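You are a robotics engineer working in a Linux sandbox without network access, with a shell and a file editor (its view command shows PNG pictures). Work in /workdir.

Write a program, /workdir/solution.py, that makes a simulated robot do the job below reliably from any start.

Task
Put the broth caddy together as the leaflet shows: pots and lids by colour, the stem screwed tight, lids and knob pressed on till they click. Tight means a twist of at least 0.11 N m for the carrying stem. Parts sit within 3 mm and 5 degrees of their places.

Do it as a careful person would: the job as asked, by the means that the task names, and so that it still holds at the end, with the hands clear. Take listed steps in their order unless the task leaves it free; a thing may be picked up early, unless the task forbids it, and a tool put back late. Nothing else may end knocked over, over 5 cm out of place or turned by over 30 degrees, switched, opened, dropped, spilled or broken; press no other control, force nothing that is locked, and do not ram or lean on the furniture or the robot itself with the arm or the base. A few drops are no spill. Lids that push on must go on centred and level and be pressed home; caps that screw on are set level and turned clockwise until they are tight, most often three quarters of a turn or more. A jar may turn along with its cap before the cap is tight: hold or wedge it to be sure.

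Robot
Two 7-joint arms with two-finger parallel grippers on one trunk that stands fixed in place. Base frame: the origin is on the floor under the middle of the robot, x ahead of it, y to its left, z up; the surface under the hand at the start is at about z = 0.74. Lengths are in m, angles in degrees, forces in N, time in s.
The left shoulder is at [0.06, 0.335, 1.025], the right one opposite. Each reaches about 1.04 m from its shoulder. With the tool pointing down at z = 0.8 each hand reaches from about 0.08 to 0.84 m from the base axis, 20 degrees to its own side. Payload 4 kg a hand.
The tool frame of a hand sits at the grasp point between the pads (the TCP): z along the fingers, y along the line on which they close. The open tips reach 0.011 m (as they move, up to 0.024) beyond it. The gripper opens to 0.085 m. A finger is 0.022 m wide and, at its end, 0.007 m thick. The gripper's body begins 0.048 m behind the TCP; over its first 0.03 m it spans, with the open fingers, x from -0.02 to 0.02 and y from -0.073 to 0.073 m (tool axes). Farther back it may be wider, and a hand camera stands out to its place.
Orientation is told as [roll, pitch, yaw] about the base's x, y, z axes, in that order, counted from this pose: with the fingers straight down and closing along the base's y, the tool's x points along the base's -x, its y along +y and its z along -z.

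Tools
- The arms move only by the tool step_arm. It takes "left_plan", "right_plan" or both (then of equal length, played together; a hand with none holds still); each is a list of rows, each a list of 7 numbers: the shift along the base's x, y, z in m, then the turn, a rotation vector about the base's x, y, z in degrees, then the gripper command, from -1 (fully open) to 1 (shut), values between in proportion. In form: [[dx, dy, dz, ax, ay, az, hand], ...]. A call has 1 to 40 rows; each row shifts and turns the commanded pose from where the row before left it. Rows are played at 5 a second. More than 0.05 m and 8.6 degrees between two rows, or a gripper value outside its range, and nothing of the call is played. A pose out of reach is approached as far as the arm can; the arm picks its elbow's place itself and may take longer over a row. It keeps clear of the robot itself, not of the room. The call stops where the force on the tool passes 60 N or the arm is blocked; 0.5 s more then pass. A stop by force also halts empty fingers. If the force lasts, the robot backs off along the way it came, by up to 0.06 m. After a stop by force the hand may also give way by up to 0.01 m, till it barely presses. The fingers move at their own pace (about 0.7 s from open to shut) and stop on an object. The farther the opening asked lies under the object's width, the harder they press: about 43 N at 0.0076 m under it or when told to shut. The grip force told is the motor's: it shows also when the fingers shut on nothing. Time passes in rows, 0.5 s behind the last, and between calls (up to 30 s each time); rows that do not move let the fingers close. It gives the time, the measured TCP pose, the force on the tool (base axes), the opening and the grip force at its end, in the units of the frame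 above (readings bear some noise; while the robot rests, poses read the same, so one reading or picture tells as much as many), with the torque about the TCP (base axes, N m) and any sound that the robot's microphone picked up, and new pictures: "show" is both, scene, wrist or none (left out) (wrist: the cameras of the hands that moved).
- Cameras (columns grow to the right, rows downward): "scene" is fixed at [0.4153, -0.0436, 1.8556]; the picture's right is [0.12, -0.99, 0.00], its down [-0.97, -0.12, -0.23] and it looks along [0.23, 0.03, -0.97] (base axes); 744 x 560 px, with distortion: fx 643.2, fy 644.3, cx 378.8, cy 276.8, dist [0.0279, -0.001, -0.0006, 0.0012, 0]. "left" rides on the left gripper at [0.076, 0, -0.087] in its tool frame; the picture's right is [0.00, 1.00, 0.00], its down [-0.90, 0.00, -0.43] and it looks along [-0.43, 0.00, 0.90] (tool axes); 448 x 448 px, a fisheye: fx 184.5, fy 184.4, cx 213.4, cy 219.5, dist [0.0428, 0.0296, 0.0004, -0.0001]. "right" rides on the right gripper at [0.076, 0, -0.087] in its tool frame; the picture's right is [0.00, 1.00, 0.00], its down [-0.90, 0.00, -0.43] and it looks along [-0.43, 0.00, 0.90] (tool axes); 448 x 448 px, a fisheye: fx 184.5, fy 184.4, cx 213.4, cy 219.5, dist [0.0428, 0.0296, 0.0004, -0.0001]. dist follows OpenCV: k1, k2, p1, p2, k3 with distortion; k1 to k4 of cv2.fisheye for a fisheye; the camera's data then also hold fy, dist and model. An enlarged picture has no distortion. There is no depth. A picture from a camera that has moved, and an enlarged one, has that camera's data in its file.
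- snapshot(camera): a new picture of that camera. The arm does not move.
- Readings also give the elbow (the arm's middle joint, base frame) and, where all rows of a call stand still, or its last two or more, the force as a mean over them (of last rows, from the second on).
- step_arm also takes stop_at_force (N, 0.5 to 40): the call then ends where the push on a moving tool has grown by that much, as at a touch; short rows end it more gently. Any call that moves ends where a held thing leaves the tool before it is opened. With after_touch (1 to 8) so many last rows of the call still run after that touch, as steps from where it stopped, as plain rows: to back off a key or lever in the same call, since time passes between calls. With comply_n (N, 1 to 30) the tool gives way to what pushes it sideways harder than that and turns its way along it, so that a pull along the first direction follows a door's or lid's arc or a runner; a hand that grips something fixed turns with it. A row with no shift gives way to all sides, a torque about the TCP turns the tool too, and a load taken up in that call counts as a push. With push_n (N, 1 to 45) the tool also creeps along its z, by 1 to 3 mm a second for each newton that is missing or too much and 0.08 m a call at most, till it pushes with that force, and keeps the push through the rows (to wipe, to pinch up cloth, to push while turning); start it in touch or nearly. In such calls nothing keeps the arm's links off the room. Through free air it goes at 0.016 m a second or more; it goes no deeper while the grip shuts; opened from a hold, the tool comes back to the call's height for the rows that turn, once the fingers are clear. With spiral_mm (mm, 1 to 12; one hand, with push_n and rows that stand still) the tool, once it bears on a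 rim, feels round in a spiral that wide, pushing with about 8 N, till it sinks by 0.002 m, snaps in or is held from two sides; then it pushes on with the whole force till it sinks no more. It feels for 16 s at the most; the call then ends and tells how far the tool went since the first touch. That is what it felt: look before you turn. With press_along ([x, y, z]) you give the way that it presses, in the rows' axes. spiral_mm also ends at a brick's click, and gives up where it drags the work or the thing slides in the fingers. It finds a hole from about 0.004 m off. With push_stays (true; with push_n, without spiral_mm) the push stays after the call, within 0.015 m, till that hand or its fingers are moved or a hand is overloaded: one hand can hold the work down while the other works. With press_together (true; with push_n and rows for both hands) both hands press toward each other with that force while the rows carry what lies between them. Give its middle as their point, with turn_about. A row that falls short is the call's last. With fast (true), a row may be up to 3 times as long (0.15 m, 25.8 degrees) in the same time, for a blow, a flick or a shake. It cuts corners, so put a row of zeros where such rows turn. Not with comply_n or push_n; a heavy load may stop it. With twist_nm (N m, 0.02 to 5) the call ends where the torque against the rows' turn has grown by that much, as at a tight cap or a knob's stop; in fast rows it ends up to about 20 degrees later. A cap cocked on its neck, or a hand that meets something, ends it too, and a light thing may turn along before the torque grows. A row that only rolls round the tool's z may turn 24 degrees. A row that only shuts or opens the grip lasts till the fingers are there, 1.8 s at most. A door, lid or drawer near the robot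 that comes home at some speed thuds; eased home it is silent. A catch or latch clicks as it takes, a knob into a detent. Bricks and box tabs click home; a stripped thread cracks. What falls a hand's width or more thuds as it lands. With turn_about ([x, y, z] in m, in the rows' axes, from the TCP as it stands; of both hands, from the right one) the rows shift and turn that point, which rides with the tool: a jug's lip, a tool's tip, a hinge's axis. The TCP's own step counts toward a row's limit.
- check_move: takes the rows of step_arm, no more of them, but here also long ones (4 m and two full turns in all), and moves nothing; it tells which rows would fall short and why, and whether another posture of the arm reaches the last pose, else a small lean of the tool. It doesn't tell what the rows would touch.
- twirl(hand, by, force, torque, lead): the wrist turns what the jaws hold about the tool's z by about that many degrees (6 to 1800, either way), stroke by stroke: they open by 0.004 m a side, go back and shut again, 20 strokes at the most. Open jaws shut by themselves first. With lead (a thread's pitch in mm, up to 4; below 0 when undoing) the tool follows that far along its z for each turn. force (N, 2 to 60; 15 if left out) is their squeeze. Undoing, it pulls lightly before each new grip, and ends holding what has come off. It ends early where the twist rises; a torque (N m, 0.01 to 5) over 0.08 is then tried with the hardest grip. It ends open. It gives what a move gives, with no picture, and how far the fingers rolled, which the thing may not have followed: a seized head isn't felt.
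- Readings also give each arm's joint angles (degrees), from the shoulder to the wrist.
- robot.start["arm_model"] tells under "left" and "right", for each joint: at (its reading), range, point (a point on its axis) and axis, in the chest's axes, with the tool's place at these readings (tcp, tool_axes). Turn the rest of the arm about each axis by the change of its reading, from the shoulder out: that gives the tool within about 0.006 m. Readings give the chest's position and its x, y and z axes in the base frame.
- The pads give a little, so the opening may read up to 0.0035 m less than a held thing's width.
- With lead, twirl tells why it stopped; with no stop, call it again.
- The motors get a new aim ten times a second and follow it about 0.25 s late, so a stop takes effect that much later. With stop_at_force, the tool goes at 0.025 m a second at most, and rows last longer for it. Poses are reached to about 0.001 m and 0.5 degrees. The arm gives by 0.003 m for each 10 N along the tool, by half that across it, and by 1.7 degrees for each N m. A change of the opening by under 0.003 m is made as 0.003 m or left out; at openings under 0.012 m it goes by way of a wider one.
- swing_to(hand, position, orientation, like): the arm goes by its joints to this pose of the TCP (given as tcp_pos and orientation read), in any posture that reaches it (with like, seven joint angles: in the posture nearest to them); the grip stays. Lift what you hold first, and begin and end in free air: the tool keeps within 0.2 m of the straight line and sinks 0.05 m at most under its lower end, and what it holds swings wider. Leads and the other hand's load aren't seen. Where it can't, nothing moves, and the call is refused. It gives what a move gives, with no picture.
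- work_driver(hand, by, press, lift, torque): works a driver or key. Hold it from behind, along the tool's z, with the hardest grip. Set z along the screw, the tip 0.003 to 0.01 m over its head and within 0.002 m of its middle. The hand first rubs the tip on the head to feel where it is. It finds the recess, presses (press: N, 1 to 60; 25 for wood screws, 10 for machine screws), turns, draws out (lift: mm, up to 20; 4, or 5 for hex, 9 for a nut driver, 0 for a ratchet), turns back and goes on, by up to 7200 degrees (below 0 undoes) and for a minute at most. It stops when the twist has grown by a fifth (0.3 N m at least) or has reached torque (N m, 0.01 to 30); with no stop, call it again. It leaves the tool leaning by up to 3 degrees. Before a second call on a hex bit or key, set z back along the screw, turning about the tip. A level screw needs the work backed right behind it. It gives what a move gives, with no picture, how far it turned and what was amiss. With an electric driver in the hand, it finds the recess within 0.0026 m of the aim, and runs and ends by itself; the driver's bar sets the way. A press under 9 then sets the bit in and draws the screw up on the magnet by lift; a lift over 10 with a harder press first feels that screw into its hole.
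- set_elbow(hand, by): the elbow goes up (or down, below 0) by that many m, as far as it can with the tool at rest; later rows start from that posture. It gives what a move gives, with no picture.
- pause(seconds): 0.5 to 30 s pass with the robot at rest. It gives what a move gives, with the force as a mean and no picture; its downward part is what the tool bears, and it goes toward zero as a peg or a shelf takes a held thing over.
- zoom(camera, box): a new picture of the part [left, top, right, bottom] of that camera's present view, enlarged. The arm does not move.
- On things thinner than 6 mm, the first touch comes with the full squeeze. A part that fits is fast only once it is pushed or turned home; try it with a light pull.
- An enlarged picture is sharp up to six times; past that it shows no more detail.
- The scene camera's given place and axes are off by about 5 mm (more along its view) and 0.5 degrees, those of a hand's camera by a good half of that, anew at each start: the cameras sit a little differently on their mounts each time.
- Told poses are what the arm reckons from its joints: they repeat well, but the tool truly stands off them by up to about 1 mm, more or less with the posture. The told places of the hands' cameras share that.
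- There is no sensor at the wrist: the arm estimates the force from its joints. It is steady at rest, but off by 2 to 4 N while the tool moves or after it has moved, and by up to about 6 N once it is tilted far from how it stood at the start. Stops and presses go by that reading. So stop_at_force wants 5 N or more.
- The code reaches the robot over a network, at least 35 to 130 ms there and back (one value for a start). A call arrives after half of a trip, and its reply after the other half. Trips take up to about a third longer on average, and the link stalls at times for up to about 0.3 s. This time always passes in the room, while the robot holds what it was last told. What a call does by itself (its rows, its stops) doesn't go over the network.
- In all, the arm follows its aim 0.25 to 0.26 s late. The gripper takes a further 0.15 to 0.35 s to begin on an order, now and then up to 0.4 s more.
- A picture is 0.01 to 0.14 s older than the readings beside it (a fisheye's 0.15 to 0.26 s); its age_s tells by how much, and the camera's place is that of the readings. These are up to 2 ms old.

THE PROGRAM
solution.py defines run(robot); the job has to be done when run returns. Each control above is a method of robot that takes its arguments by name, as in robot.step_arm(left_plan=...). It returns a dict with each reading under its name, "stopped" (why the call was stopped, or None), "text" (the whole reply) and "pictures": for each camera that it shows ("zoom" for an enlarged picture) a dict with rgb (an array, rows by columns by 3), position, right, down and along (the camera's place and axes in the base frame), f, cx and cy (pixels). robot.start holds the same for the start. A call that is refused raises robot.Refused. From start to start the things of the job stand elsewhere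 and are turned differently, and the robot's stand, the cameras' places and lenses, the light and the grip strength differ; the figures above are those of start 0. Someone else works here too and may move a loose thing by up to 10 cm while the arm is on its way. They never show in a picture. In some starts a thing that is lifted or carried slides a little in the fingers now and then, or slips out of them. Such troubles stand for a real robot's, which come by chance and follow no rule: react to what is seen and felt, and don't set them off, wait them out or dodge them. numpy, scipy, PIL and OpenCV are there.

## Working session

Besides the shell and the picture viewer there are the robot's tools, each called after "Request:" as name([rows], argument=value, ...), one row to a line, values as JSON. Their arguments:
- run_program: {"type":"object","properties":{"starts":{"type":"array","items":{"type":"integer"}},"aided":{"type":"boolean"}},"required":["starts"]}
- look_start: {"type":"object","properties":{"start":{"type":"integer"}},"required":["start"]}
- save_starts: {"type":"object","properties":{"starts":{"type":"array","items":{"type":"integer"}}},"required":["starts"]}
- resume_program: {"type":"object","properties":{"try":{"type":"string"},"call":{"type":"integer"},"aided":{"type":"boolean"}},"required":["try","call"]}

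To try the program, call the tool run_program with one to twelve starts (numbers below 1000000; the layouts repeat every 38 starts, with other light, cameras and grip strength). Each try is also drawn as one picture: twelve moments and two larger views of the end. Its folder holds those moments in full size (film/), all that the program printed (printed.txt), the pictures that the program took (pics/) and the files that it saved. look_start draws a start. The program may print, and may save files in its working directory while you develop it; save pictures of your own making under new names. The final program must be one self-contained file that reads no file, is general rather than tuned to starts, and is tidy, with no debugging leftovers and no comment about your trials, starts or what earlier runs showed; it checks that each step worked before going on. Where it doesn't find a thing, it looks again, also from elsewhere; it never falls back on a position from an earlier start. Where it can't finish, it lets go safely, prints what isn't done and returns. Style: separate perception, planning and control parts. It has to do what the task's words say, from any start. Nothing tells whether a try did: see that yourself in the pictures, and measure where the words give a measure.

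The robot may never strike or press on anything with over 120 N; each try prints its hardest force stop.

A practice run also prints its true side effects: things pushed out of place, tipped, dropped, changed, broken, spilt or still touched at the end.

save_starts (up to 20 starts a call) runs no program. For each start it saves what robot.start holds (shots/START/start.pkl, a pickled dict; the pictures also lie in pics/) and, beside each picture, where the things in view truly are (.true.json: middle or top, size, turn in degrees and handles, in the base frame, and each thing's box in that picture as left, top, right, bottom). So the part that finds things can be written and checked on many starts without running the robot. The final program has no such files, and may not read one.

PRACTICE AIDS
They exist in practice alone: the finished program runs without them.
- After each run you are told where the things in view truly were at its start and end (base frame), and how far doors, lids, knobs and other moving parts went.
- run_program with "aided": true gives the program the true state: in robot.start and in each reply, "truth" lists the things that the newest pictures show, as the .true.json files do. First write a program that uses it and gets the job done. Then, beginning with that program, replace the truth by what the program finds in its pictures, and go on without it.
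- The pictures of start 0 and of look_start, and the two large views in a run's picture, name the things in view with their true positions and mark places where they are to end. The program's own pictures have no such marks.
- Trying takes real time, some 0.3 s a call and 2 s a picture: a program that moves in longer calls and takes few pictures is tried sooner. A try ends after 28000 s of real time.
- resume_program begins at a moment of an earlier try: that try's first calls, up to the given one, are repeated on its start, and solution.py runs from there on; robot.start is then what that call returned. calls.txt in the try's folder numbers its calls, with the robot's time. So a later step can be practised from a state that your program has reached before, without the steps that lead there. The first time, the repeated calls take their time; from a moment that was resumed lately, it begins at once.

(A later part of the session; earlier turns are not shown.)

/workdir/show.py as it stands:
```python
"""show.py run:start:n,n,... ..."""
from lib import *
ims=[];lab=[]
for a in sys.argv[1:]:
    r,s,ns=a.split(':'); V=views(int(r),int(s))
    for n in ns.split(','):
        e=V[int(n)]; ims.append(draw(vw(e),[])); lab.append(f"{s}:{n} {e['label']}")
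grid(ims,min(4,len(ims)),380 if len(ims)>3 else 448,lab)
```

```bash
cd /workdir && awk '$1>=132 && $1<=150' runs/011_start0/log.txt | cut -c1-220; for s in 0 1 3 13 16 28; do grep -B3 "no longer" runs/011_start$s/log.txt | grep "track_part" | head -2 | cut -c1-150; done; python show.py 11:0:134 11:1:141 11:3:136 11:13:148 11:16:141,185 11:28:113 11:0:14
```

```text
 132  370.0  < is_home True blue pot [ 0.6034 -0.0571  0.7722] tilt 0.5@166 ERR [-0.6 -0.1 -0.8] truetilt 0 yaw -159.0 seat [ 0.6029 -0.0574  0.773 ] sup 0.89 vis 1.00 cpu 0.0
 132  370.0 ==== advance green pot
 132  370.0 > approach ['green pot']
 132  370.0  < transfer green pot left held [0.     0.     0.0242] slant 0 pick [0.7473 0.3707 0.7977] lean 13 yaw 131 place [0.6515 0.0046 0.7972] lean 0 yaw 74 goal None cost 0.4 cpu 0.0
 133  374.4    .step_ L 17r  -> [0.7468 0.3872 0.8656] [8.5, 10.0, 131.6] F[0.5, -0.5, 0.1] w0.0656  
 134  374.4  < track_part green pot None TRUE [0.748, 0.365, 0.774] sup 0.40 vis 1.00 cpu 0.9
 134  374.4 !  approach it is no longer where it was
 134  374.4 PRINT green pot: it is no longer where it was
 134  374.4 ==== advance green pot
 134  374.4 > find_again ['green pot']
 135  378.2    .step_ L 11r  -> [0.7479 0.3649 0.9604] [-4.2, -0.4, 90.1] F[0.0, -0.8, -3.1] w0.0656  
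 135  378.2  > find_parts ['green pot']
 137  378.2   < track_part green pot [0.7478 0.365  0.774 ] tilt 13.2@91 ERR [-0.2 -0.   0. ] truetilt 13 yaw -18.0 sup 0.92 vis 1.00 cpu 0.9
 137  378.2  < find_parts missing [] cpu 1.8
 137  378.2 > approach ['green pot']
 137  378.2  < transfer green pot left held [0.     0.     0.0242] slant 0 pick [0.7477 0.3705 0.7976] lean 13 yaw 101 place [0.6515 0.0046 0.7972] lean 0 yaw 74 goal None cost 0.5 cpu 0.0
 138  382.1    .step_ L 6r  -> [0.7473 0.3862 0.8652] [2.6, 13.0, 101.1] F[-1.8, -2.5, -1.4] w0.0656  
 139  382.1  < track_part green pot None TRUE [0.748, 0.365, 0.774] sup 0.40 vis 1.00 cpu 1.0
 139  382.1 !  approach it is no longer where it was
 139  382.1 PRINT green pot: it is no longer where it was
 139  382.1 ==== advance yellow pot
 139  382.1 > approach ['yellow pot']
 139  382.1  < transfer yellow pot left held [-0.0049  0.      0.0283] slant 15 pick [0.5371 0.3095 0.8054] lean 15 yaw 81 place [ 0.7229 -0.0231  0.8016] lean 15 yaw -166 goal None cost 1.7 cpu 0.1
 140  386.3    .step_ L 11r  -> [0.5394 0.3277 0.8732] [-0.3, 14.9, 80.8] F[1.1, 0.0, -1.6] w0.0656  
 141  386.3  < track_part yellow pot [0.5369 0.3076 0.7766] tilt 0.1@-98 ERR [-0.1  0.6 -0.4] truetilt 0 yaw -90.0 sup 0.94 vis 1.00 cpu 0.9
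 141  386.3  < transfer yellow pot left held [-0.0049  0.      0.0283] slant 15 pick [0.5373 0.3101 0.8052] lean 15 yaw 81 place [ 0.7229 -0.0231  0.8016] lean 15 yaw -166 goal None cost 1.5 cpu 0.1
 141  386.3 > pick_up []
 142  388.4    .step_ L 2r  -> [0.5395 0.3239 0.8585] [0.2, 15.0, 81.5] F[-1.7, -1.5, -2.8] w0.0656  
 143  391.4    .step_ L 7r {'stop_at_force': 12} -> [0.5373 0.3099 0.8046] [-0.2, 14.9, 81.4] F[2.1, -1.5, -1.6] w0.0656  
 144  393.3    .step_ L 1r  -> [0.5374 0.31   0.805 ] [-0.3, 14.9, 81.4] F[2.3, -1.6, -1.9] w0.0493  
 145  394.4    .step_ L 2r  -> [0.5374 0.3099 0.8459] [0.1, 14.9, 81.5] F[-0.9, -0.2, -2.1] w0.0493  
 145  394.4 > put_in []
 146  399.4    .step_ L 22r  -> [ 0.7199 -0.0211  0.9484] [-0.2, 15.2, -165.9] F[-0.6, 0.9, -0.8] w0.0493  
 147  399.4  < track_caddy True [ 0.6697 -0.0597  0.766 ] tilt 0.0@0 ERR [-0.3  0.3  0. ] truetilt 0 yaw 16.0 az 33.8 z 0.7664 sup 0.89 vis 0.36 cpu 0.1
 148  401.0    .step_ L 4r  -> [ 0.7229 -0.0217  0.863 ] [0.4, 14.7, -166.3] F[0.8, 0.8, -1.6] w0.0493  
 149  401.0   < track_caddy True [ 0.6698 -0.06    0.766 ] tilt 0.0@0 ERR [-0.2  0.   0. ] truetilt 0 yaw 16.0 az 33.8 z 0.7666 sup 0.89 vis 0.32 cpu 0.1
 149  401.0  < measure_seat [ 0.7255 -0.0227  0.773 ] (nominal [ 0.7255 -0.0227  0.773 ]) sup 0.89 vis 0.32 cpu 0.1
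 150  401.0  < measure_load held [-0.0039  0.0001  0.0274] [ 0.2552 -0.0062 -0.9669] -> [ 0.7261 -0.0212  0.8355] tilt 0.7@97 ERR [ 0.1 -0.2  0.5] truetilt 1 yaw 22.0 sup 0.81 vis 0.96 cpu 0.1
 150  401.0  > lower_in ['left', array([ 0.7223, -0.0235,  0.8004]), 0.022, 0.004]
 134  374.4  < track_part green pot None TRUE [0.748, 0.365, 0.774] sup 0.40 vis 1.00 cpu 0.9
 139  382.1  < track_part green pot None TRUE [0.748, 0.365, 0.774] sup 0.40 vis 1.00 cpu 1.0
 141  383.1  < track_part green pot None TRUE [0.645, 0.234, 0.777] sup 0.21 vis 0.88 cpu 0.8
 136  354.1  < track_part green pot None TRUE [0.758, 0.268, 0.777] sup 0.62 vis 1.00 cpu 1.0
 148  382.1  < track_part green pot None TRUE [0.786, 0.273, 0.777] sup 0.92 vis 1.00 cpu 1.1
 153  391.0  < track_part green pot None TRUE [0.786, 0.273, 0.777] sup 0.92 vis 1.00 cpu 1.0
 141  389.6  < track_part white pot None TRUE [0.454, 0.262, 0.769] sup 0.23 vis 1.00 cpu 1.0
 185  452.9  < track_part green pot None TRUE [0.768, 0.246, 0.777] sup 0.90 vis 1.00 cpu 1.0
 113  339.7  < track_part white pot None TRUE [0.411, 0.187, 0.769] sup 0.28 vis 1.00 cpu 0.9
```

View /tmp/a.png

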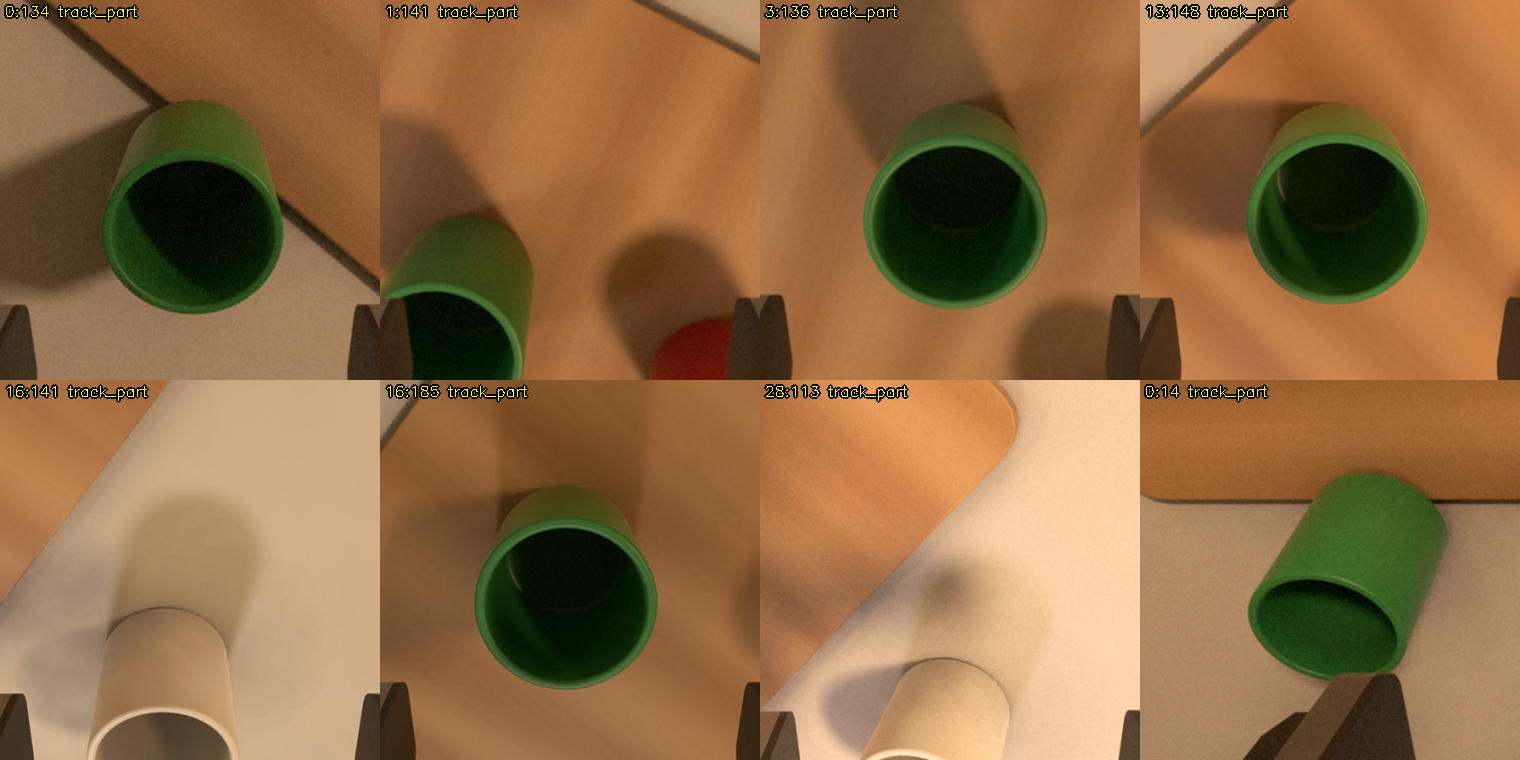

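```bash
cd /workdir && awk '/advance stem/{f=1} f' runs/011_start16/log.txt | sed -n '1,16p' | cut -c1-220; echo ...; awk '$1>=83 && $1<=112' runs/011_start16/log.txt | cut -c1-200; echo; awk '$1>=48 && $1<=70' runs/011_start13/log.txt | grep -v "\.step" | cut -c1-230
```

```text
  36   62.2 ==== advance stem
  36   62.2 > pull_caddy [np.float64(0.026000000000000002)]
  37   83.2    .step_ R 12r  -> [0.6518 0.0196 0.818 ] [0.0, -0.1, -90.1] F[-0.4, 0.8, -0.7] w0.0  
  38   85.6    .step_ R 5r {'stop_at_force': 12} -> [0.6525 0.02   0.778 ] [0.0, 0.0, -90.1] F[-0.1, 4.4, -1.4] w0.0  
  39   88.3    .step_ R 6r {'stop_at_force': 12} -> [0.606  0.0193 0.7787] [0.1, 0.0, -90.1] F[0.6, 2.0, -1.5] w0.0  
  40   89.5    .step_ R 3r  -> [0.6097 0.0194 0.8288] [0.1, 0.0, -90.1] F[-0.2, 2.2, -1.6] w0.0  
  41   91.1    .step_ R 5r  -> [0.5996 0.     0.9601] [0.1, 0.0, -90.1] F[1.0, 2.9, -2.1] w0.0  
  43   91.1   < track_caddy True [ 0.6827 -0.0025  0.766 ] tilt 0.0@0 ERR [0.7 0.5 0. ] truetilt 0 yaw -1.0 az 16.7 z 0.7658 sup 0.95 vis 0.99 cpu 0.1
  43   91.1  < find_caddy True [ 0.6827 -0.0025  0.766 ] tilt 0.0@0 ERR [0.7 0.5 0. ] truetilt 0 yaw -1.0 sup 0.95 vis 0.99 cpu 0.5
  43   91.1 ==== advance stem
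  43   91.1 > approach ['stem']
  43   91.1  < transfer stem left held [-0.0154  0.      0.0231] slant 82 pick [0.7514 0.1606 0.773 ] lean 11 yaw 120 place [ 0.3797 -0.0641  0.773 ] lean 12 yaw -109 goal 90 cost 24.6 cpu 1.1
  44   96.5    .step_ R 15r  -> [ 0.4598 -0.4396  0.9691] [-0.1, 0.2, -90.0] F[-0.5, 2.4, 0.8] w0.0  
  45  100.1    .step_ L 14r  -> [0.7466 0.1471 0.8414] [-8.4, -7.6, 120.5] F[0.6, -0.5, 0.0] w0.0416  
  46  100.1  < track_part stem [0.7418 0.1816 0.7596] tilt 90.0@-61 ERR [-0.2 -0.4 -0.4] truetilt 90 yaw -132.0 sup 0.95 vis 1.00 cpu 0.9
  46  100.1  < transfer stem left held [-0.0155  0.      0.0191] slant 90 pick [0.7482 0.1675 0.7787] lean 4 yaw 119 place [0.3784 0.0134 0.7712] lean 10 yaw -110 goal 90 cost 16.2 cpu 0.9
...
  83  172.5     .step_ R 2r  -> [ 0.6821 -0.0031  0.8475] [0.0, -0.4, -143.5] F[-0.2, 1.1, -1.9] w0.0248  
  84  173.5     .step_ R 2r  -> [ 0.6811 -0.0028  0.8471] [0.5, -0.3, -143.0] F[-1.3, 2.9, -1.1] w0.0248  
  85  174.5     .step_ R 2r  -> [ 0.6815 -0.0034  0.8482] [-0.2, 0.1, -143.5] F[0.1, 1.6, -1.1] w0.0248  
  86  176.3     .step_ R 4r {'stop_at_force': 7} -> [ 0.6815 -0.0036  0.8334] [0.0, 0.1, -143.5] F[-0.1, 2.4, -0.2] w0.0248 STOP[stopped in row 4 (right hand): the force on the tool changed by as much
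  86  176.3  > screw_tight ['right', array([ 0.6814, -0.0033,  0.8283])]
  87  181.6     .step_ L 23r  -> [0.7416 0.1883 0.9541] [15.5, -32.9, -124.7] F[-3.0, 4.1, -0.2] w0.0  
  88  183.4     .step_ L 6r  -> [0.7402 0.0728 0.808 ] [15.5, -33.0, -124.6] F[-1.4, 2.9, 0.5] w0.0  
  89  185.1     .step_ L 4r {'stop_at_force': 7} -> [0.7417 0.0712 0.7924] [16.5, -32.6, -125.2] F[-2.8, 3.7, 7.3] w0.0  
  90  186.3     .step_ L 2r  -> [0.7392 0.073  0.8069] [15.0, -33.1, -124.1] F[-1.3, 2.9, 1.4] w0.0  
  91  188.2     .step_ L 6r  -> [0.7411 0.1883 0.9558] [15.4, -32.7, -124.5] F[-0.7, 3.9, -0.7] w0.0  
  92  193.5     .step_ L 23r  -> [0.4606 0.4398 0.9694] [0.2, 0.1, 90.2] F[1.5, -0.6, 0.1] w0.0  
  92  193.5  !  screw_tight the other hand did not meet the caddy
  92  193.5 !  put_in the other hand did not meet the caddy
  92  193.5 PRINT stem: the other hand did not meet the caddy
  92  193.5 > put_down ['right']
  93  197.2    .step_ R 15r  -> [0.3695 0.0784 0.8624] [0.3, -0.1, -110.0] F[1.7, 2.0, -3.1] w0.0248  
  94  197.2  < measure_load held [0.0004 0.0007 0.0181] [-0.0033 -0.0013 -1.    ] -> [0.3703 0.0785 0.8443] tilt 0.4@174 ERR [ 0.3  0.5 -0.7] truetilt 0 yaw 96.0 sup 0.88 vis 0.86 cpu 0.1
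  95  201.0    .step_ R 8r {'stop_at_force': 7} -> [0.3697 0.0806 0.8023] [-0.2, 0.0, -110.0] F[-0.1, 1.4, 0.9] w0.0248 STOP[stopped in row 7 (right hand): the force on the tool changed by as much as 
  95  201.0  > let_go ['right']
  96  202.2     .step_ R 1r  -> [0.3698 0.0806 0.8022] [-0.2, 0.0, -110.0] F[0.2, 1.5, 0.7] w0.0376  
  97  203.5     .step_ R 3r  -> [0.3698 0.0798 0.873 ] [-0.2, 0.0, -110.0] F[0.1, 0.3, -0.5] w0.0376  
  98  203.5  < track_part stem [0.3707 0.0814 0.7846] tilt 0.0@-141 ERR [0.7 1.4 0.6] truetilt 0 yaw 96.0 sup 0.89 vis 1.00 cpu 0.8
  98  203.5 ==== advance stem
  98  203.5 > approach ['stem']
  98  203.5  < transfer stem right held [0.     0.     0.0176] slant 0 pick [0.3707 0.0814 0.8022] lean 0 yaw -110 place [ 0.6822 -0.0025  0.8281] lean 0 yaw -143 goal None cost 2.4 cpu 0.0
  99  203.5  < track_part stem [0.3708 0.0812 0.7846] tilt 0.0@-133 ERR [0.8 1.2 0.6] truetilt 0 yaw 96.0 sup 0.89 vis 1.00 cpu 0.8
  99  203.5  < transfer stem right held [0.     0.     0.0176] slant 0 pick [0.3708 0.0812 0.8022] lean 0 yaw -110 place [ 0.6822 -0.0025  0.8281] lean 0 yaw -143 goal None cost 2.4 cpu 0.0
  99  203.5 > pick_up []
 100  206.3    .step_ R 2r  -> [0.3708 0.0821 0.8562] [0.3, -0.3, -110.0] F[1.8, 2.9, -0.1] w0.0416  
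 101  209.2    .step_ R 7r {'stop_at_force': 12} -> [0.3706 0.0807 0.802 ] [-0.1, 0.2, -110.0] F[0.6, 3.5, -0.9] w0.0416  
 102  210.7    .step_ R 1r  -> [0.371  0.0804 0.8027] [-0.1, 0.2, -110.0] F[1.6, 2.9, 0.1] w0.0248  
 103  211.8    .step_ R 2r  -> [0.3707 0.0811 0.8424] [-0.1, 0.3, -110.0] F[0.9, 0.5, -1.0] w0.0248  
 103  211.8 > put_in []
 104  215.6    .step_ R 15r  -> [ 0.6668 -0.0099  0.9525] [0.3, -0.1, -143.5] F[0.2, 1.3, -1.8] w0.0248  
 105  215.6  < track_caddy False [ 0.6822 -0.0025  0.766 ] tilt 0.0@0 ERR [16.2 -1.5  0. ] truetilt 0 yaw 0.0 az 16.6 z 0.7670 sup 0.14 vis 0.94 cpu 0.1
 106  218.4    .step_ R 10r  -> [ 0.6003 -0.0005  0.9601] [-0.4, -0.1, -89.7] F[-0.1, 1.8, -0.5] w0.0248  
 108  218.4   < track_caddy True [0.6667 0.0002 0.766 ] tilt 0.0@0 ERR [0.7 1.2 0. ] truetilt 0 yaw 0.0 az 17.6 z 0.7660 sup 0.95 vis 0.92 cpu 0.1
 108  218.4  < find_caddy True [0.6667 0.0002 0.766 ] tilt 0.0@0 ERR [0.7 1.2 0. ] truetilt 0 yaw 0.0 sup 0.95 vis 0.92 cpu 0.4
 109  221.6    .step_ R 10r  -> [ 0.6616 -0.0018  0.9536] [0.2, -0.2, -142.2] F[-1.9, 1.9, -0.9] w0.0248  
 110  221.6  < track_caddy True [0.6667 0.0004 0.766 ] tilt 0.0@0 ERR [0.7 1.4 0. ] truetilt 0 yaw 0.0 az 17.6 z 0.7663 sup 0.95 vis 0.91 cpu 0.1
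 111  223.0    .step_ R 3r  -> [ 0.6666 -0.0002  0.8795] [0.0, 0.2, -142.7] F[1.1, 2.0, -3.8] w0.0248  
 112  223.0   < track_caddy True [0.6667 0.0001 0.766 ] tilt 0.0@0 ERR [0.7 1.1 0. ] truetilt 0 yaw 0.0 az 17.6 z 0.7647 sup 0.96 vis 0.79 cpu 0.1
 112  223.0  < measure_seat [0.6667 0.0001 0.8105] (nominal [0.6667 0.0001 0.8105]) sup 0.96 vis 0.79 cpu 0.1

  50  101.4  < track_part stem [ 0.3436 -0.0735  0.7608] tilt 96.9@-112 ERR [ 2.6 -5.5  7.8] truetilt 90 yaw -21.0 sup 0.75 vis 0.79 cpu 1.1
  50  101.4 ==== advance stem
  50  101.4 > approach ['stem']
  50  101.4  < transfer stem left held [0.0005 0.     0.0212] slant 75 pick [ 0.3405 -0.0813  0.7803] lean 22 yaw -112 place [ 0.3754 -0.0756  0.7725] lean 18 yaw 71 goal 90 cost 15.4 cpu 1.3
  52  105.8  < track_part stem [ 0.3401 -0.0675  0.751 ] tilt 90.0@69 ERR [ 0.1  0.5 -2. ] truetilt 90 yaw -21.0 sup 0.89 vis 1.00 cpu 1.0
  52  105.8  < transfer stem right held [-0.015   0.      0.0251] slant 75 pick [ 0.3461 -0.0474  0.7713] lean 16 yaw -111 place [0.3805 0.0615 0.7725] lean 18 yaw 109 goal 90 cost 12.9 cpu 1.1
  55  117.1  < track_part stem [ 0.3402 -0.0679  0.7519] tilt 90.7@69 ERR [ 0.2  0.1 -1.1] truetilt 90 yaw -21.0 sup 0.86 vis 1.00 cpu 0.9
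  55  117.1  < transfer stem right held [-0.0123  0.      0.0305] slant 52 pick [ 0.3505 -0.0413  0.7682] lean 38 yaw -111 place [0.3845 0.0716 0.8128] lean 52 yaw -30 goal 0 cost 10.9 cpu 0.4
  55  117.1 > pick_up []
  59  126.3 > put_down ['right']
  60  128.3 !  put_down it slipped out of the fingers
  60  128.3 PRINT stem: it slipped out of the fingers
  60  128.3 ==== advance stem
  60  128.3 > find_again ['stem']
  61  130.2  > find_parts ['stem']
  63  130.2   < track_part stem [ 0.2889 -0.0601  0.7572] tilt 87.1@78 ERR [1.9 2.9 4.2] truetilt 90 yaw 169.0 sup 0.84 vis 1.00 cpu 0.9
  63  130.2  < find_parts missing [] cpu 3.3
  63  130.2 > approach ['stem']
  63  130.2  < transfer stem right held [-0.0004  0.      0.0168] slant 45 pick [ 0.2912 -0.0488  0.7694] lean 42 yaw -102 place [0.3789 0.0725 0.7966] lean 45 yaw -40 goal 0 cost 7.8 cpu 0.3
  65  136.2  < track_part stem [ 0.2878 -0.0615  0.753 ] tilt 89.9@79 ERR [0.8 1.5 0. ] truetilt 90 yaw 169.0 sup 0.88 vis 1.00 cpu 0.9
  65  136.2  < transfer stem right held [-0.011   0.      0.0321] slant 45 pick [ 0.2942 -0.0318  0.768 ] lean 45 yaw -100 place [0.3796 0.0686 0.8149] lean 45 yaw -50 goal 0 cost 9.4 cpu 0.3
  65  136.2 > pick_up []
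  69  143.7 > put_down ['right']
```

```bash
cd /workdir && for d in 010_start21 011_start0 011_start1 011_start3 011_start13 011_start16 011_start27 011_start28 011_start31; do echo == $d; grep -E -A7 "measure_load.*tilt (8|9)[0-9]\." runs/$d/log.txt | grep -E "measure_load|stop_at|track_part|1r" | cut -c1-190; done
```

```text
== 010_start21
  63  121.7  < measure_load held [0.0142 0.0006 0.0247] [-0.9638  0.0138 -0.2663] -> [ 0.3692 -0.0797  0.7912] tilt 89.7@71 ERR [ 0.2  0.3 -0.8] truetilt 90 yaw 161.0 sup 0.91 vis 0.87 cpu 0
  65  124.9    .step_ L 5r {'stop_at_force': 7} -> [ 0.3814 -0.0623  0.7718] [10.3, 15.5, 71.7] F[1.2, 1.7, 1.7] w0.0248 STOP[stopped in row 4 (left hand): the force on the tool changed by a
  66  126.1     .step_ L 1r  -> [ 0.3814 -0.0623  0.7718] [10.3, 15.5, 71.7] F[0.9, 1.3, 0.8] w0.0364  
  68  127.2  < track_part stem [ 0.3716 -0.081   0.7529] tilt 90.0@70 ERR [ 0.6 -0.  -0.1] truetilt 90 yaw 159.0 sup 0.91 vis 1.00 cpu 0.9
== 011_start0
  48  105.2  < measure_load held [ 0.0036 -0.0005  0.018 ] [ 0.9883 -0.003   0.1526] -> [ 0.372  -0.0766  0.8173] tilt 91.3@70 ERR [-1.   0.4 -0.7] truetilt 90 yaw -20.0 sup 0.86 vis 0.90 cp
  50  111.2    .step_ L 9r {'stop_at_force': 7} -> [ 0.3685 -0.087   0.7696] [0.2, 8.8, -110.1] F[-0.2, 1.7, -0.3] w0.0248 STOP[stopped in row 8 (left hand): the force on the tool changed by
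  51  112.4     .step_ L 1r  -> [ 0.3684 -0.087   0.7696] [0.2, 8.8, -110.1] F[-0.3, 1.3, -1.0] w0.0371  
  53  113.6  < track_part stem [ 0.3522 -0.0733  0.7544] tilt 88.7@70 ERR [0.2 0.7 1.4] truetilt 90 yaw 160.0 sup 0.79 vis 0.91 cpu 1.0
== 011_start1
  45  103.1  < measure_load held [-0.0262  0.0003  0.0182] [ 0.9999  0.0028 -0.012 ] -> [ 0.3707 -0.0812  0.8145] tilt 89.4@70 ERR [-0.3 -2.2 -2.5] truetilt 87 yaw -61.0 sup 0.82 vis 0.78 cp
  47  108.2    .step_ L 8r {'stop_at_force': 7} -> [ 0.3797 -0.0553  0.7669] [0.1, -1.3, -109.4] F[-0.5, -1.6, -0.2] w0.0248 STOP[stopped in row 8 (left hand): the force on the tool changed 
  48  109.5     .step_ L 1r  -> [ 0.3797 -0.0553  0.7668] [0.1, -1.3, -109.5] F[-0.4, -2.0, -1.1] w0.0367  
  50  110.8  < track_part stem [ 0.3718 -0.079   0.7512] tilt 91.1@70 ERR [-0.2 -1.  -1.8] truetilt 90 yaw 160.0 sup 0.91 vis 1.00 cpu 1.2
== 011_start3
  45   99.5  < measure_load held [0.0012 0.0001 0.0213] [-1.      0.0011 -0.0093] -> [ 0.3687 -0.081   0.8124] tilt 89.6@70 ERR [ 0.7  1.  -0.6] truetilt 90 yaw -26.0 sup 0.90 vis 0.92 cpu 0
  47  104.2    .step_ L 9r {'stop_at_force': 7} -> [ 0.3734 -0.0797  0.7728] [9.7, 0.3, 70.1] F[-0.7, 0.7, 2.9] w0.0248 STOP[stopped in row 8 (left hand): the force on the tool changed by as
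  48  105.4     .step_ L 1r  -> [ 0.3746 -0.0799  0.7725] [10.2, 0.4, 70.1] F[0.6, 1.5, 1.3] w0.0374  
  50  106.5  < track_part stem [ 0.3677 -0.0799  0.7526] tilt 90.0@70 ERR [ 0.7  0.1 -0.4] truetilt 90 yaw -18.0 sup 0.88 vis 1.00 cpu 0.9
== 011_start13
  46   95.5  < measure_load held [-0.0239  0.0003  0.0151] [ 0.9905 -0.0024  0.1376] -> [ 0.3706 -0.0784  0.8129] tilt 90.5@70 ERR [-0.4 -0.4 -2.1] truetilt 88 yaw 157.0 sup 0.90 vis 0.73 cp
  47   99.1    .step_ L 9r {'stop_at_force': 7} -> [ 0.3785 -0.0592  0.7676] [0.3, 7.3, -110.0] F[0.0, 0.1, 1.1] w0.0248 STOP[stopped in row 9 (left hand): the force on the tool changed by a
  48  100.2     .step_ L 1r  -> [ 0.3785 -0.0592  0.7676] [0.3, 7.3, -110.1] F[-0.1, 0.1, 0.5] w0.0372  
  50  101.4  < track_part stem [ 0.3436 -0.0735  0.7608] tilt 96.9@-112 ERR [ 2.6 -5.5  7.8] truetilt 90 yaw -21.0 sup 0.75 vis 0.79 cpu 1.1
== 011_start16
  53  116.0  < measure_load held [-0.0159  0.0001  0.019 ] [0.9999 0.0078 0.0094] -> [ 0.3699 -0.0804  0.8129] tilt 90.6@70 ERR [-0.1 -0.4 -0.1] truetilt 90 yaw -17.0 sup 0.92 vis 0.92 cpu 0
  54  119.6    .step_ L 9r {'stop_at_force': 7} -> [ 0.378  -0.0667  0.7715] [-9.9, 0.3, -109.7] F[0.5, 0.3, 3.0] w0.0248 STOP[stopped in row 8 (left hand): the force on the tool changed by 
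  55  120.8     .step_ L 1r  -> [ 0.3779 -0.0667  0.7714] [-9.9, 0.3, -109.7] F[0.5, 0.4, 2.2] w0.0376  
  57  122.0  < track_part stem [ 0.4029 -0.0927  0.7525] tilt 90.8@70 ERR [-4.1  1.3 -0.5] truetilt 90 yaw 161.0 sup 0.95 vis 0.83 cpu 1.0
== 011_start27
  52  113.1  < measure_load held [0.0027 0.0003 0.0193] [-0.9925  0.0021 -0.1221] -> [ 0.3691 -0.0822  0.8136] tilt 90.7@70 ERR [-0.9 -0.2 -0.4] truetilt 92 yaw -7.0 sup 0.88 vis 0.91 cpu 1.
  54  118.7    .step_ L 9r {'stop_at_force': 7} -> [ 0.3717 -0.0751  0.7708] [0.0, 6.7, 70.0] F[-2.0, -2.0, 3.5] w0.0248 STOP[stopped in row 8 (left hand): the force on the tool changed by a
  55  119.8     .step_ L 1r  -> [ 0.3717 -0.0752  0.7708] [0.0, 6.7, 70.0] F[-1.6, -2.1, 3.0] w0.0373  
  57  121.0  < track_part stem [ 0.3675 -0.078   0.7505] tilt 88.8@70 ERR [-0.5  1.  -2.5] truetilt 90 yaw 160.0 sup 0.86 vis 1.00 cpu 0.9
 322  606.6  < measure_load held [-0.0029  0.001   0.0179] [0.9644 0.0021 0.2645] -> [0.3693 0.0792 0.8174] tilt 90.4@-70 ERR [-0.7 -0.8  0.4] truetilt 90 yaw -159.0 sup 0.93 vis 0.93 cpu 0.
 323  610.1    .step_ R 8r {'stop_at_force': 7} -> [0.3738 0.0825 0.7768] [10.2, 14.8, 112.8] F[1.5, 0.7, 0.1] w0.0373 STOP[stopped in row 7 (right hand): the force on the tool changed by as
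 324  611.3     .step_ R 1r  -> [0.3738 0.0825 0.7768] [10.2, 14.8, 112.8] F[1.6, 0.9, -0.4] w0.0499  
 326  612.4  < track_part knob [0.3669 0.0783 0.7588] tilt 90.0@-70 ERR [-1.1 -0.7 -0.2] truetilt 90 yaw -160.0 sup 0.90 vis 1.00 cpu 1.6
== 011_start28
  53  111.8  < measure_load held [-0.0008  0.0002  0.0184] [ 1.      0.0034 -0.0048] -> [ 0.3708 -0.0806  0.8127] tilt 89.9@70 ERR [-1.2 -1.6 -2.3] truetilt 88 yaw -34.0 sup 0.85 vis 0.92 cp
  55  116.4    .step_ L 8r {'stop_at_force': 7} -> [ 0.3702 -0.0795  0.7703] [0.2, -0.2, -109.8] F[2.0, 1.4, 2.2] w0.0248 STOP[stopped in row 7 (left hand): the force on the tool changed by 
  56  117.6     .step_ L 1r  -> [ 0.3701 -0.0795  0.7703] [0.2, -0.2, -109.8] F[2.1, 1.4, 1.4] w0.0374  
  58  118.8  < track_part stem [ 0.3684 -0.0794  0.7525] tilt 91.0@70 ERR [-0.6 -1.4 -0.5] truetilt 90 yaw 160.0 sup 0.94 vis 1.00 cpu 0.9
== 011_start31
```

```bash
cd /workdir && for s in 3 31; do grep -E "track_caddy|advance" runs/011_start$s/log.txt | awk '{ if ($3=="====") printf "\n%s %s: ",$5,$6; else {sub(/.*track_caddy/,""); gsub(/[\[\]]/,""); for(i=1;i<=NF;i++) {if($i=="az") a=$(i+1); if($i=="sup") s=$(i+1); if($i=="vis") v=$(i+1)}; printf "(%s %s %s s%s v%s) ",$2,$3,a,s,v}}'; echo; done; awk '/advance knob/{f=1} f' runs/011_start3/log.txt | cut -c1-200 | tail -24
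```

```text
(0.6349 -0.0102 -0.1 s0.95 v0.99) (0.6287 -0.0072 -0.4 s0.96 v1.00) 
stem : 
stem : 
stem : (0.6326 -0.0107 -0.3 s0.93 v0.92) (0.6322 -0.011 -0.3 s0.93 v0.80) 
white pot: (0.6358 -0.0149 -1.3 s0.92 v0.96) (0.6359 -0.0155 -1.3 s0.92 v0.87) 
blue pot: (0.6352 -0.0152 -1.3 s0.91 v0.59) (0.6358 -0.0154 -1.3 s0.90 v0.48) 
green pot: 
green pot: (0.6352 -0.0149 -1.3 s0.90 v0.47) (0.6354 -0.0152 -1.3 s0.88 v0.35) 
yellow pot: (0.6352 -0.0152 -1.3 s0.87 v0.36) (0.6356 -0.0152 -1.3 s0.87 v0.28) 
red pot: (0.6356 -0.0151 -1.3 s0.89 v0.39) (0.6354 -0.0153 -1.3 s0.90 v0.32) 
white lid: (0.6355 -0.0147 -1.5 s0.87 v0.68) 
blue lid: (0.6354 -0.0145 -1.6 s0.85 v0.43) 
green lid: (0.6371 -0.0134 -1.6 s0.86 v0.31) 
yellow lid: (0.6396 -0.0122 -1.5 s0.85 v0.50) 
red lid: (0.6414 -0.0119 -1.3 s0.89 v0.60) 
knob : (0.6416 -0.0116 -1.2 s0.86 v0.49) (0.6415 -0.0116 -1.2 s0.85 v0.49) 
(0.6491 -0.0119 13.3 s0.96 v0.99) (0.6468 -0.0112 13.3 s0.95 v0.99) 
stem : 
stem : (0.6478 -0.0127 13.3 s0.95 v0.89) (0.6475 -0.0127 13.3 s0.95 v0.79) 
white pot: (0.6475 -0.0127 13.3 s0.35 v0.68) (0.6447 -0.0085 7.7 s0.95 v0.82) (0.6452 -0.0085 7.7 s0.95 v0.69) (0.645 -0.009 7.8 s0.94 v0.47) 
blue pot: (0.6453 -0.0083 7.7 s0.95 v0.94) (0.6452 -0.0087 7.7 s0.93 v0.80) 
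green pot: (0.6451 -0.0084 7.7 s0.95 v0.59) (0.6454 -0.0082 7.7 s0.95 v0.45) 
yellow pot: (0.645 -0.0084 7.7 s0.92 v0.32) (0.6452 -0.0086 7.7 s0.89 v0.30) 
red pot: (0.6451 -0.0084 7.7 s0.91 v0.36) (0.645 -0.0086 7.6 s0.83 v0.27) 
white lid: (0.6446 -0.0084 7.6 s0.85 v0.67) 
blue lid: (0.6449 -0.0084 7.7 s0.88 v0.66) 
green lid: (0.6454 -0.0081 7.6 s0.87 v0.42) 
yellow lid: (0.6461 -0.0074 7.3 s0.82 v0.41) 
red lid: (0.6467 -0.0071 7.4 s0.88 v0.64) 
knob : 
knob : (0.6479 -0.0065 7.6 s0.91 v0.56) (0.648 -0.0064 7.7 s0.92 v0.56) 
 311  596.1    .step_ R 7r {'stop_at_force': 12} -> [ 0.8064 -0.388   0.7775] [-0.2, 7.5, -170.0] F[-1.7, -0.6, 0.4] w0.054  
 312  597.8    .step_ R 1r  -> [ 0.8065 -0.3878  0.7769] [-0.2, 7.4, -170.1] F[-1.9, -0.1, 0.2] w0.0382  
 313  599.5    .step_ R 2r  -> [ 0.8066 -0.387   0.8167] [-0.2, 7.4, -170.1] F[-0.2, -0.3, 0.8] w0.0382  
 313  599.5 > put_in []
 314  604.5    .step_ R 18r  -> [ 0.6407 -0.013   0.921 ] [0.3, 7.5, -141.0] F[-1.3, -1.7, -0.9] w0.0382  
 315  604.5  < track_caddy True [ 0.6416 -0.0116  0.766 ] tilt 0.0@0 ERR [0.6 1.4 0. ] truetilt 0 yaw -91.0 az -1.2 z 0.7656 sup 0.86 vis 0.49 cpu 0.1
 316  604.5   < track_caddy True [ 0.6415 -0.0116  0.766 ] tilt 0.0@0 ERR [0.5 1.4 0. ] truetilt 0 yaw -91.0 az -1.2 z 0.7659 sup 0.85 vis 0.49 cpu 0.1
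 316  604.5  < measure_seat [ 0.6415 -0.0116  0.858 ] (nominal [ 0.6415 -0.0116  0.858 ]) sup 0.85 vis 0.49 cpu 0.1
 317  604.5  < measure_load held [ 0.0001 -0.0005  0.0168] [ 0.1297  0.0018 -0.9916] -> [ 0.6422 -0.0112  0.9043] tilt 0.2@143 ERR [1.2 1.8 0.3] truetilt 1 yaw -29.0 sup 0.88 vis 0.96 cpu 0.1
 317  604.5  > lower_in ['right', array([ 0.64  , -0.0134,  0.8747]), 0.009, 0.007]
 318  606.0     .step_ R 2r  -> [ 0.6393 -0.0131  0.9012] [-0.1, 7.7, -141.1] F[-1.6, -0.9, 0.5] w0.0382  
 319  607.0     .step_ R 2r  -> [ 0.6401 -0.0132  0.8907] [0.3, 7.3, -141.5] F[-1.1, -2.1, 0.4] w0.0382  
 320  608.6     .step_ R 4r {'stop_at_force': 7} -> [ 0.6406 -0.0133  0.8758] [0.4, 7.4, -141.5] F[-3.9, -1.5, 6.7] w0.0382  
 320  608.6  > press_until_click ['right', 5]
 321  610.0     .step_ R 4r {'push_n': 14} -> [ 0.6408 -0.0132  0.8757] [0.5, 7.5, -141.5] F[-6.1, -2.9, 13.1] w0.0382  
 322  611.4     .step_ R 4r {'push_n': 24} -> [ 0.6407 -0.0132  0.8747] [0.6, 7.8, -141.5] F[-7.9, -4.5, 21.9] w0.0382  heard: snap
 323  612.7     .step_ R 4r {'push_n': 1} -> [ 0.6407 -0.0131  0.8748] [0.6, 7.7, -141.5] F[-0.3, -0.6, 1.6] w0.0382  
 323  612.7  > let_go ['right']
 324  613.9     .step_ R 1r  -> [ 0.6399 -0.013   0.8736] [0.3, 7.4, -141.5] F[-1.6, -0.7, 0.1] w0.05  
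 325  615.1     .step_ R 3r  -> [ 0.6327 -0.0186  0.9435] [0.3, 7.4, -141.5] F[-0.9, 0.3, -0.2] w0.05  
 326  615.1  < is_home True knob [ 0.6421 -0.011   0.8582] tilt 0.1@-106 ERR [1.1 2.  0.2] truetilt 0 yaw -29.0 seat [ 0.6415 -0.0116  0.858 ] sup 0.84 vis 1.00 cpu 0.1
 327  618.8   .step_ R 15r  -> [ 0.4601 -0.4392  0.9696] [-0.3, -0.2, -89.9] F[-1.4, -1.1, 1.0] w0.05  
 327  618.8 PRINT The caddy is put together.
 327  618.8 END cpu 66.999594483
```

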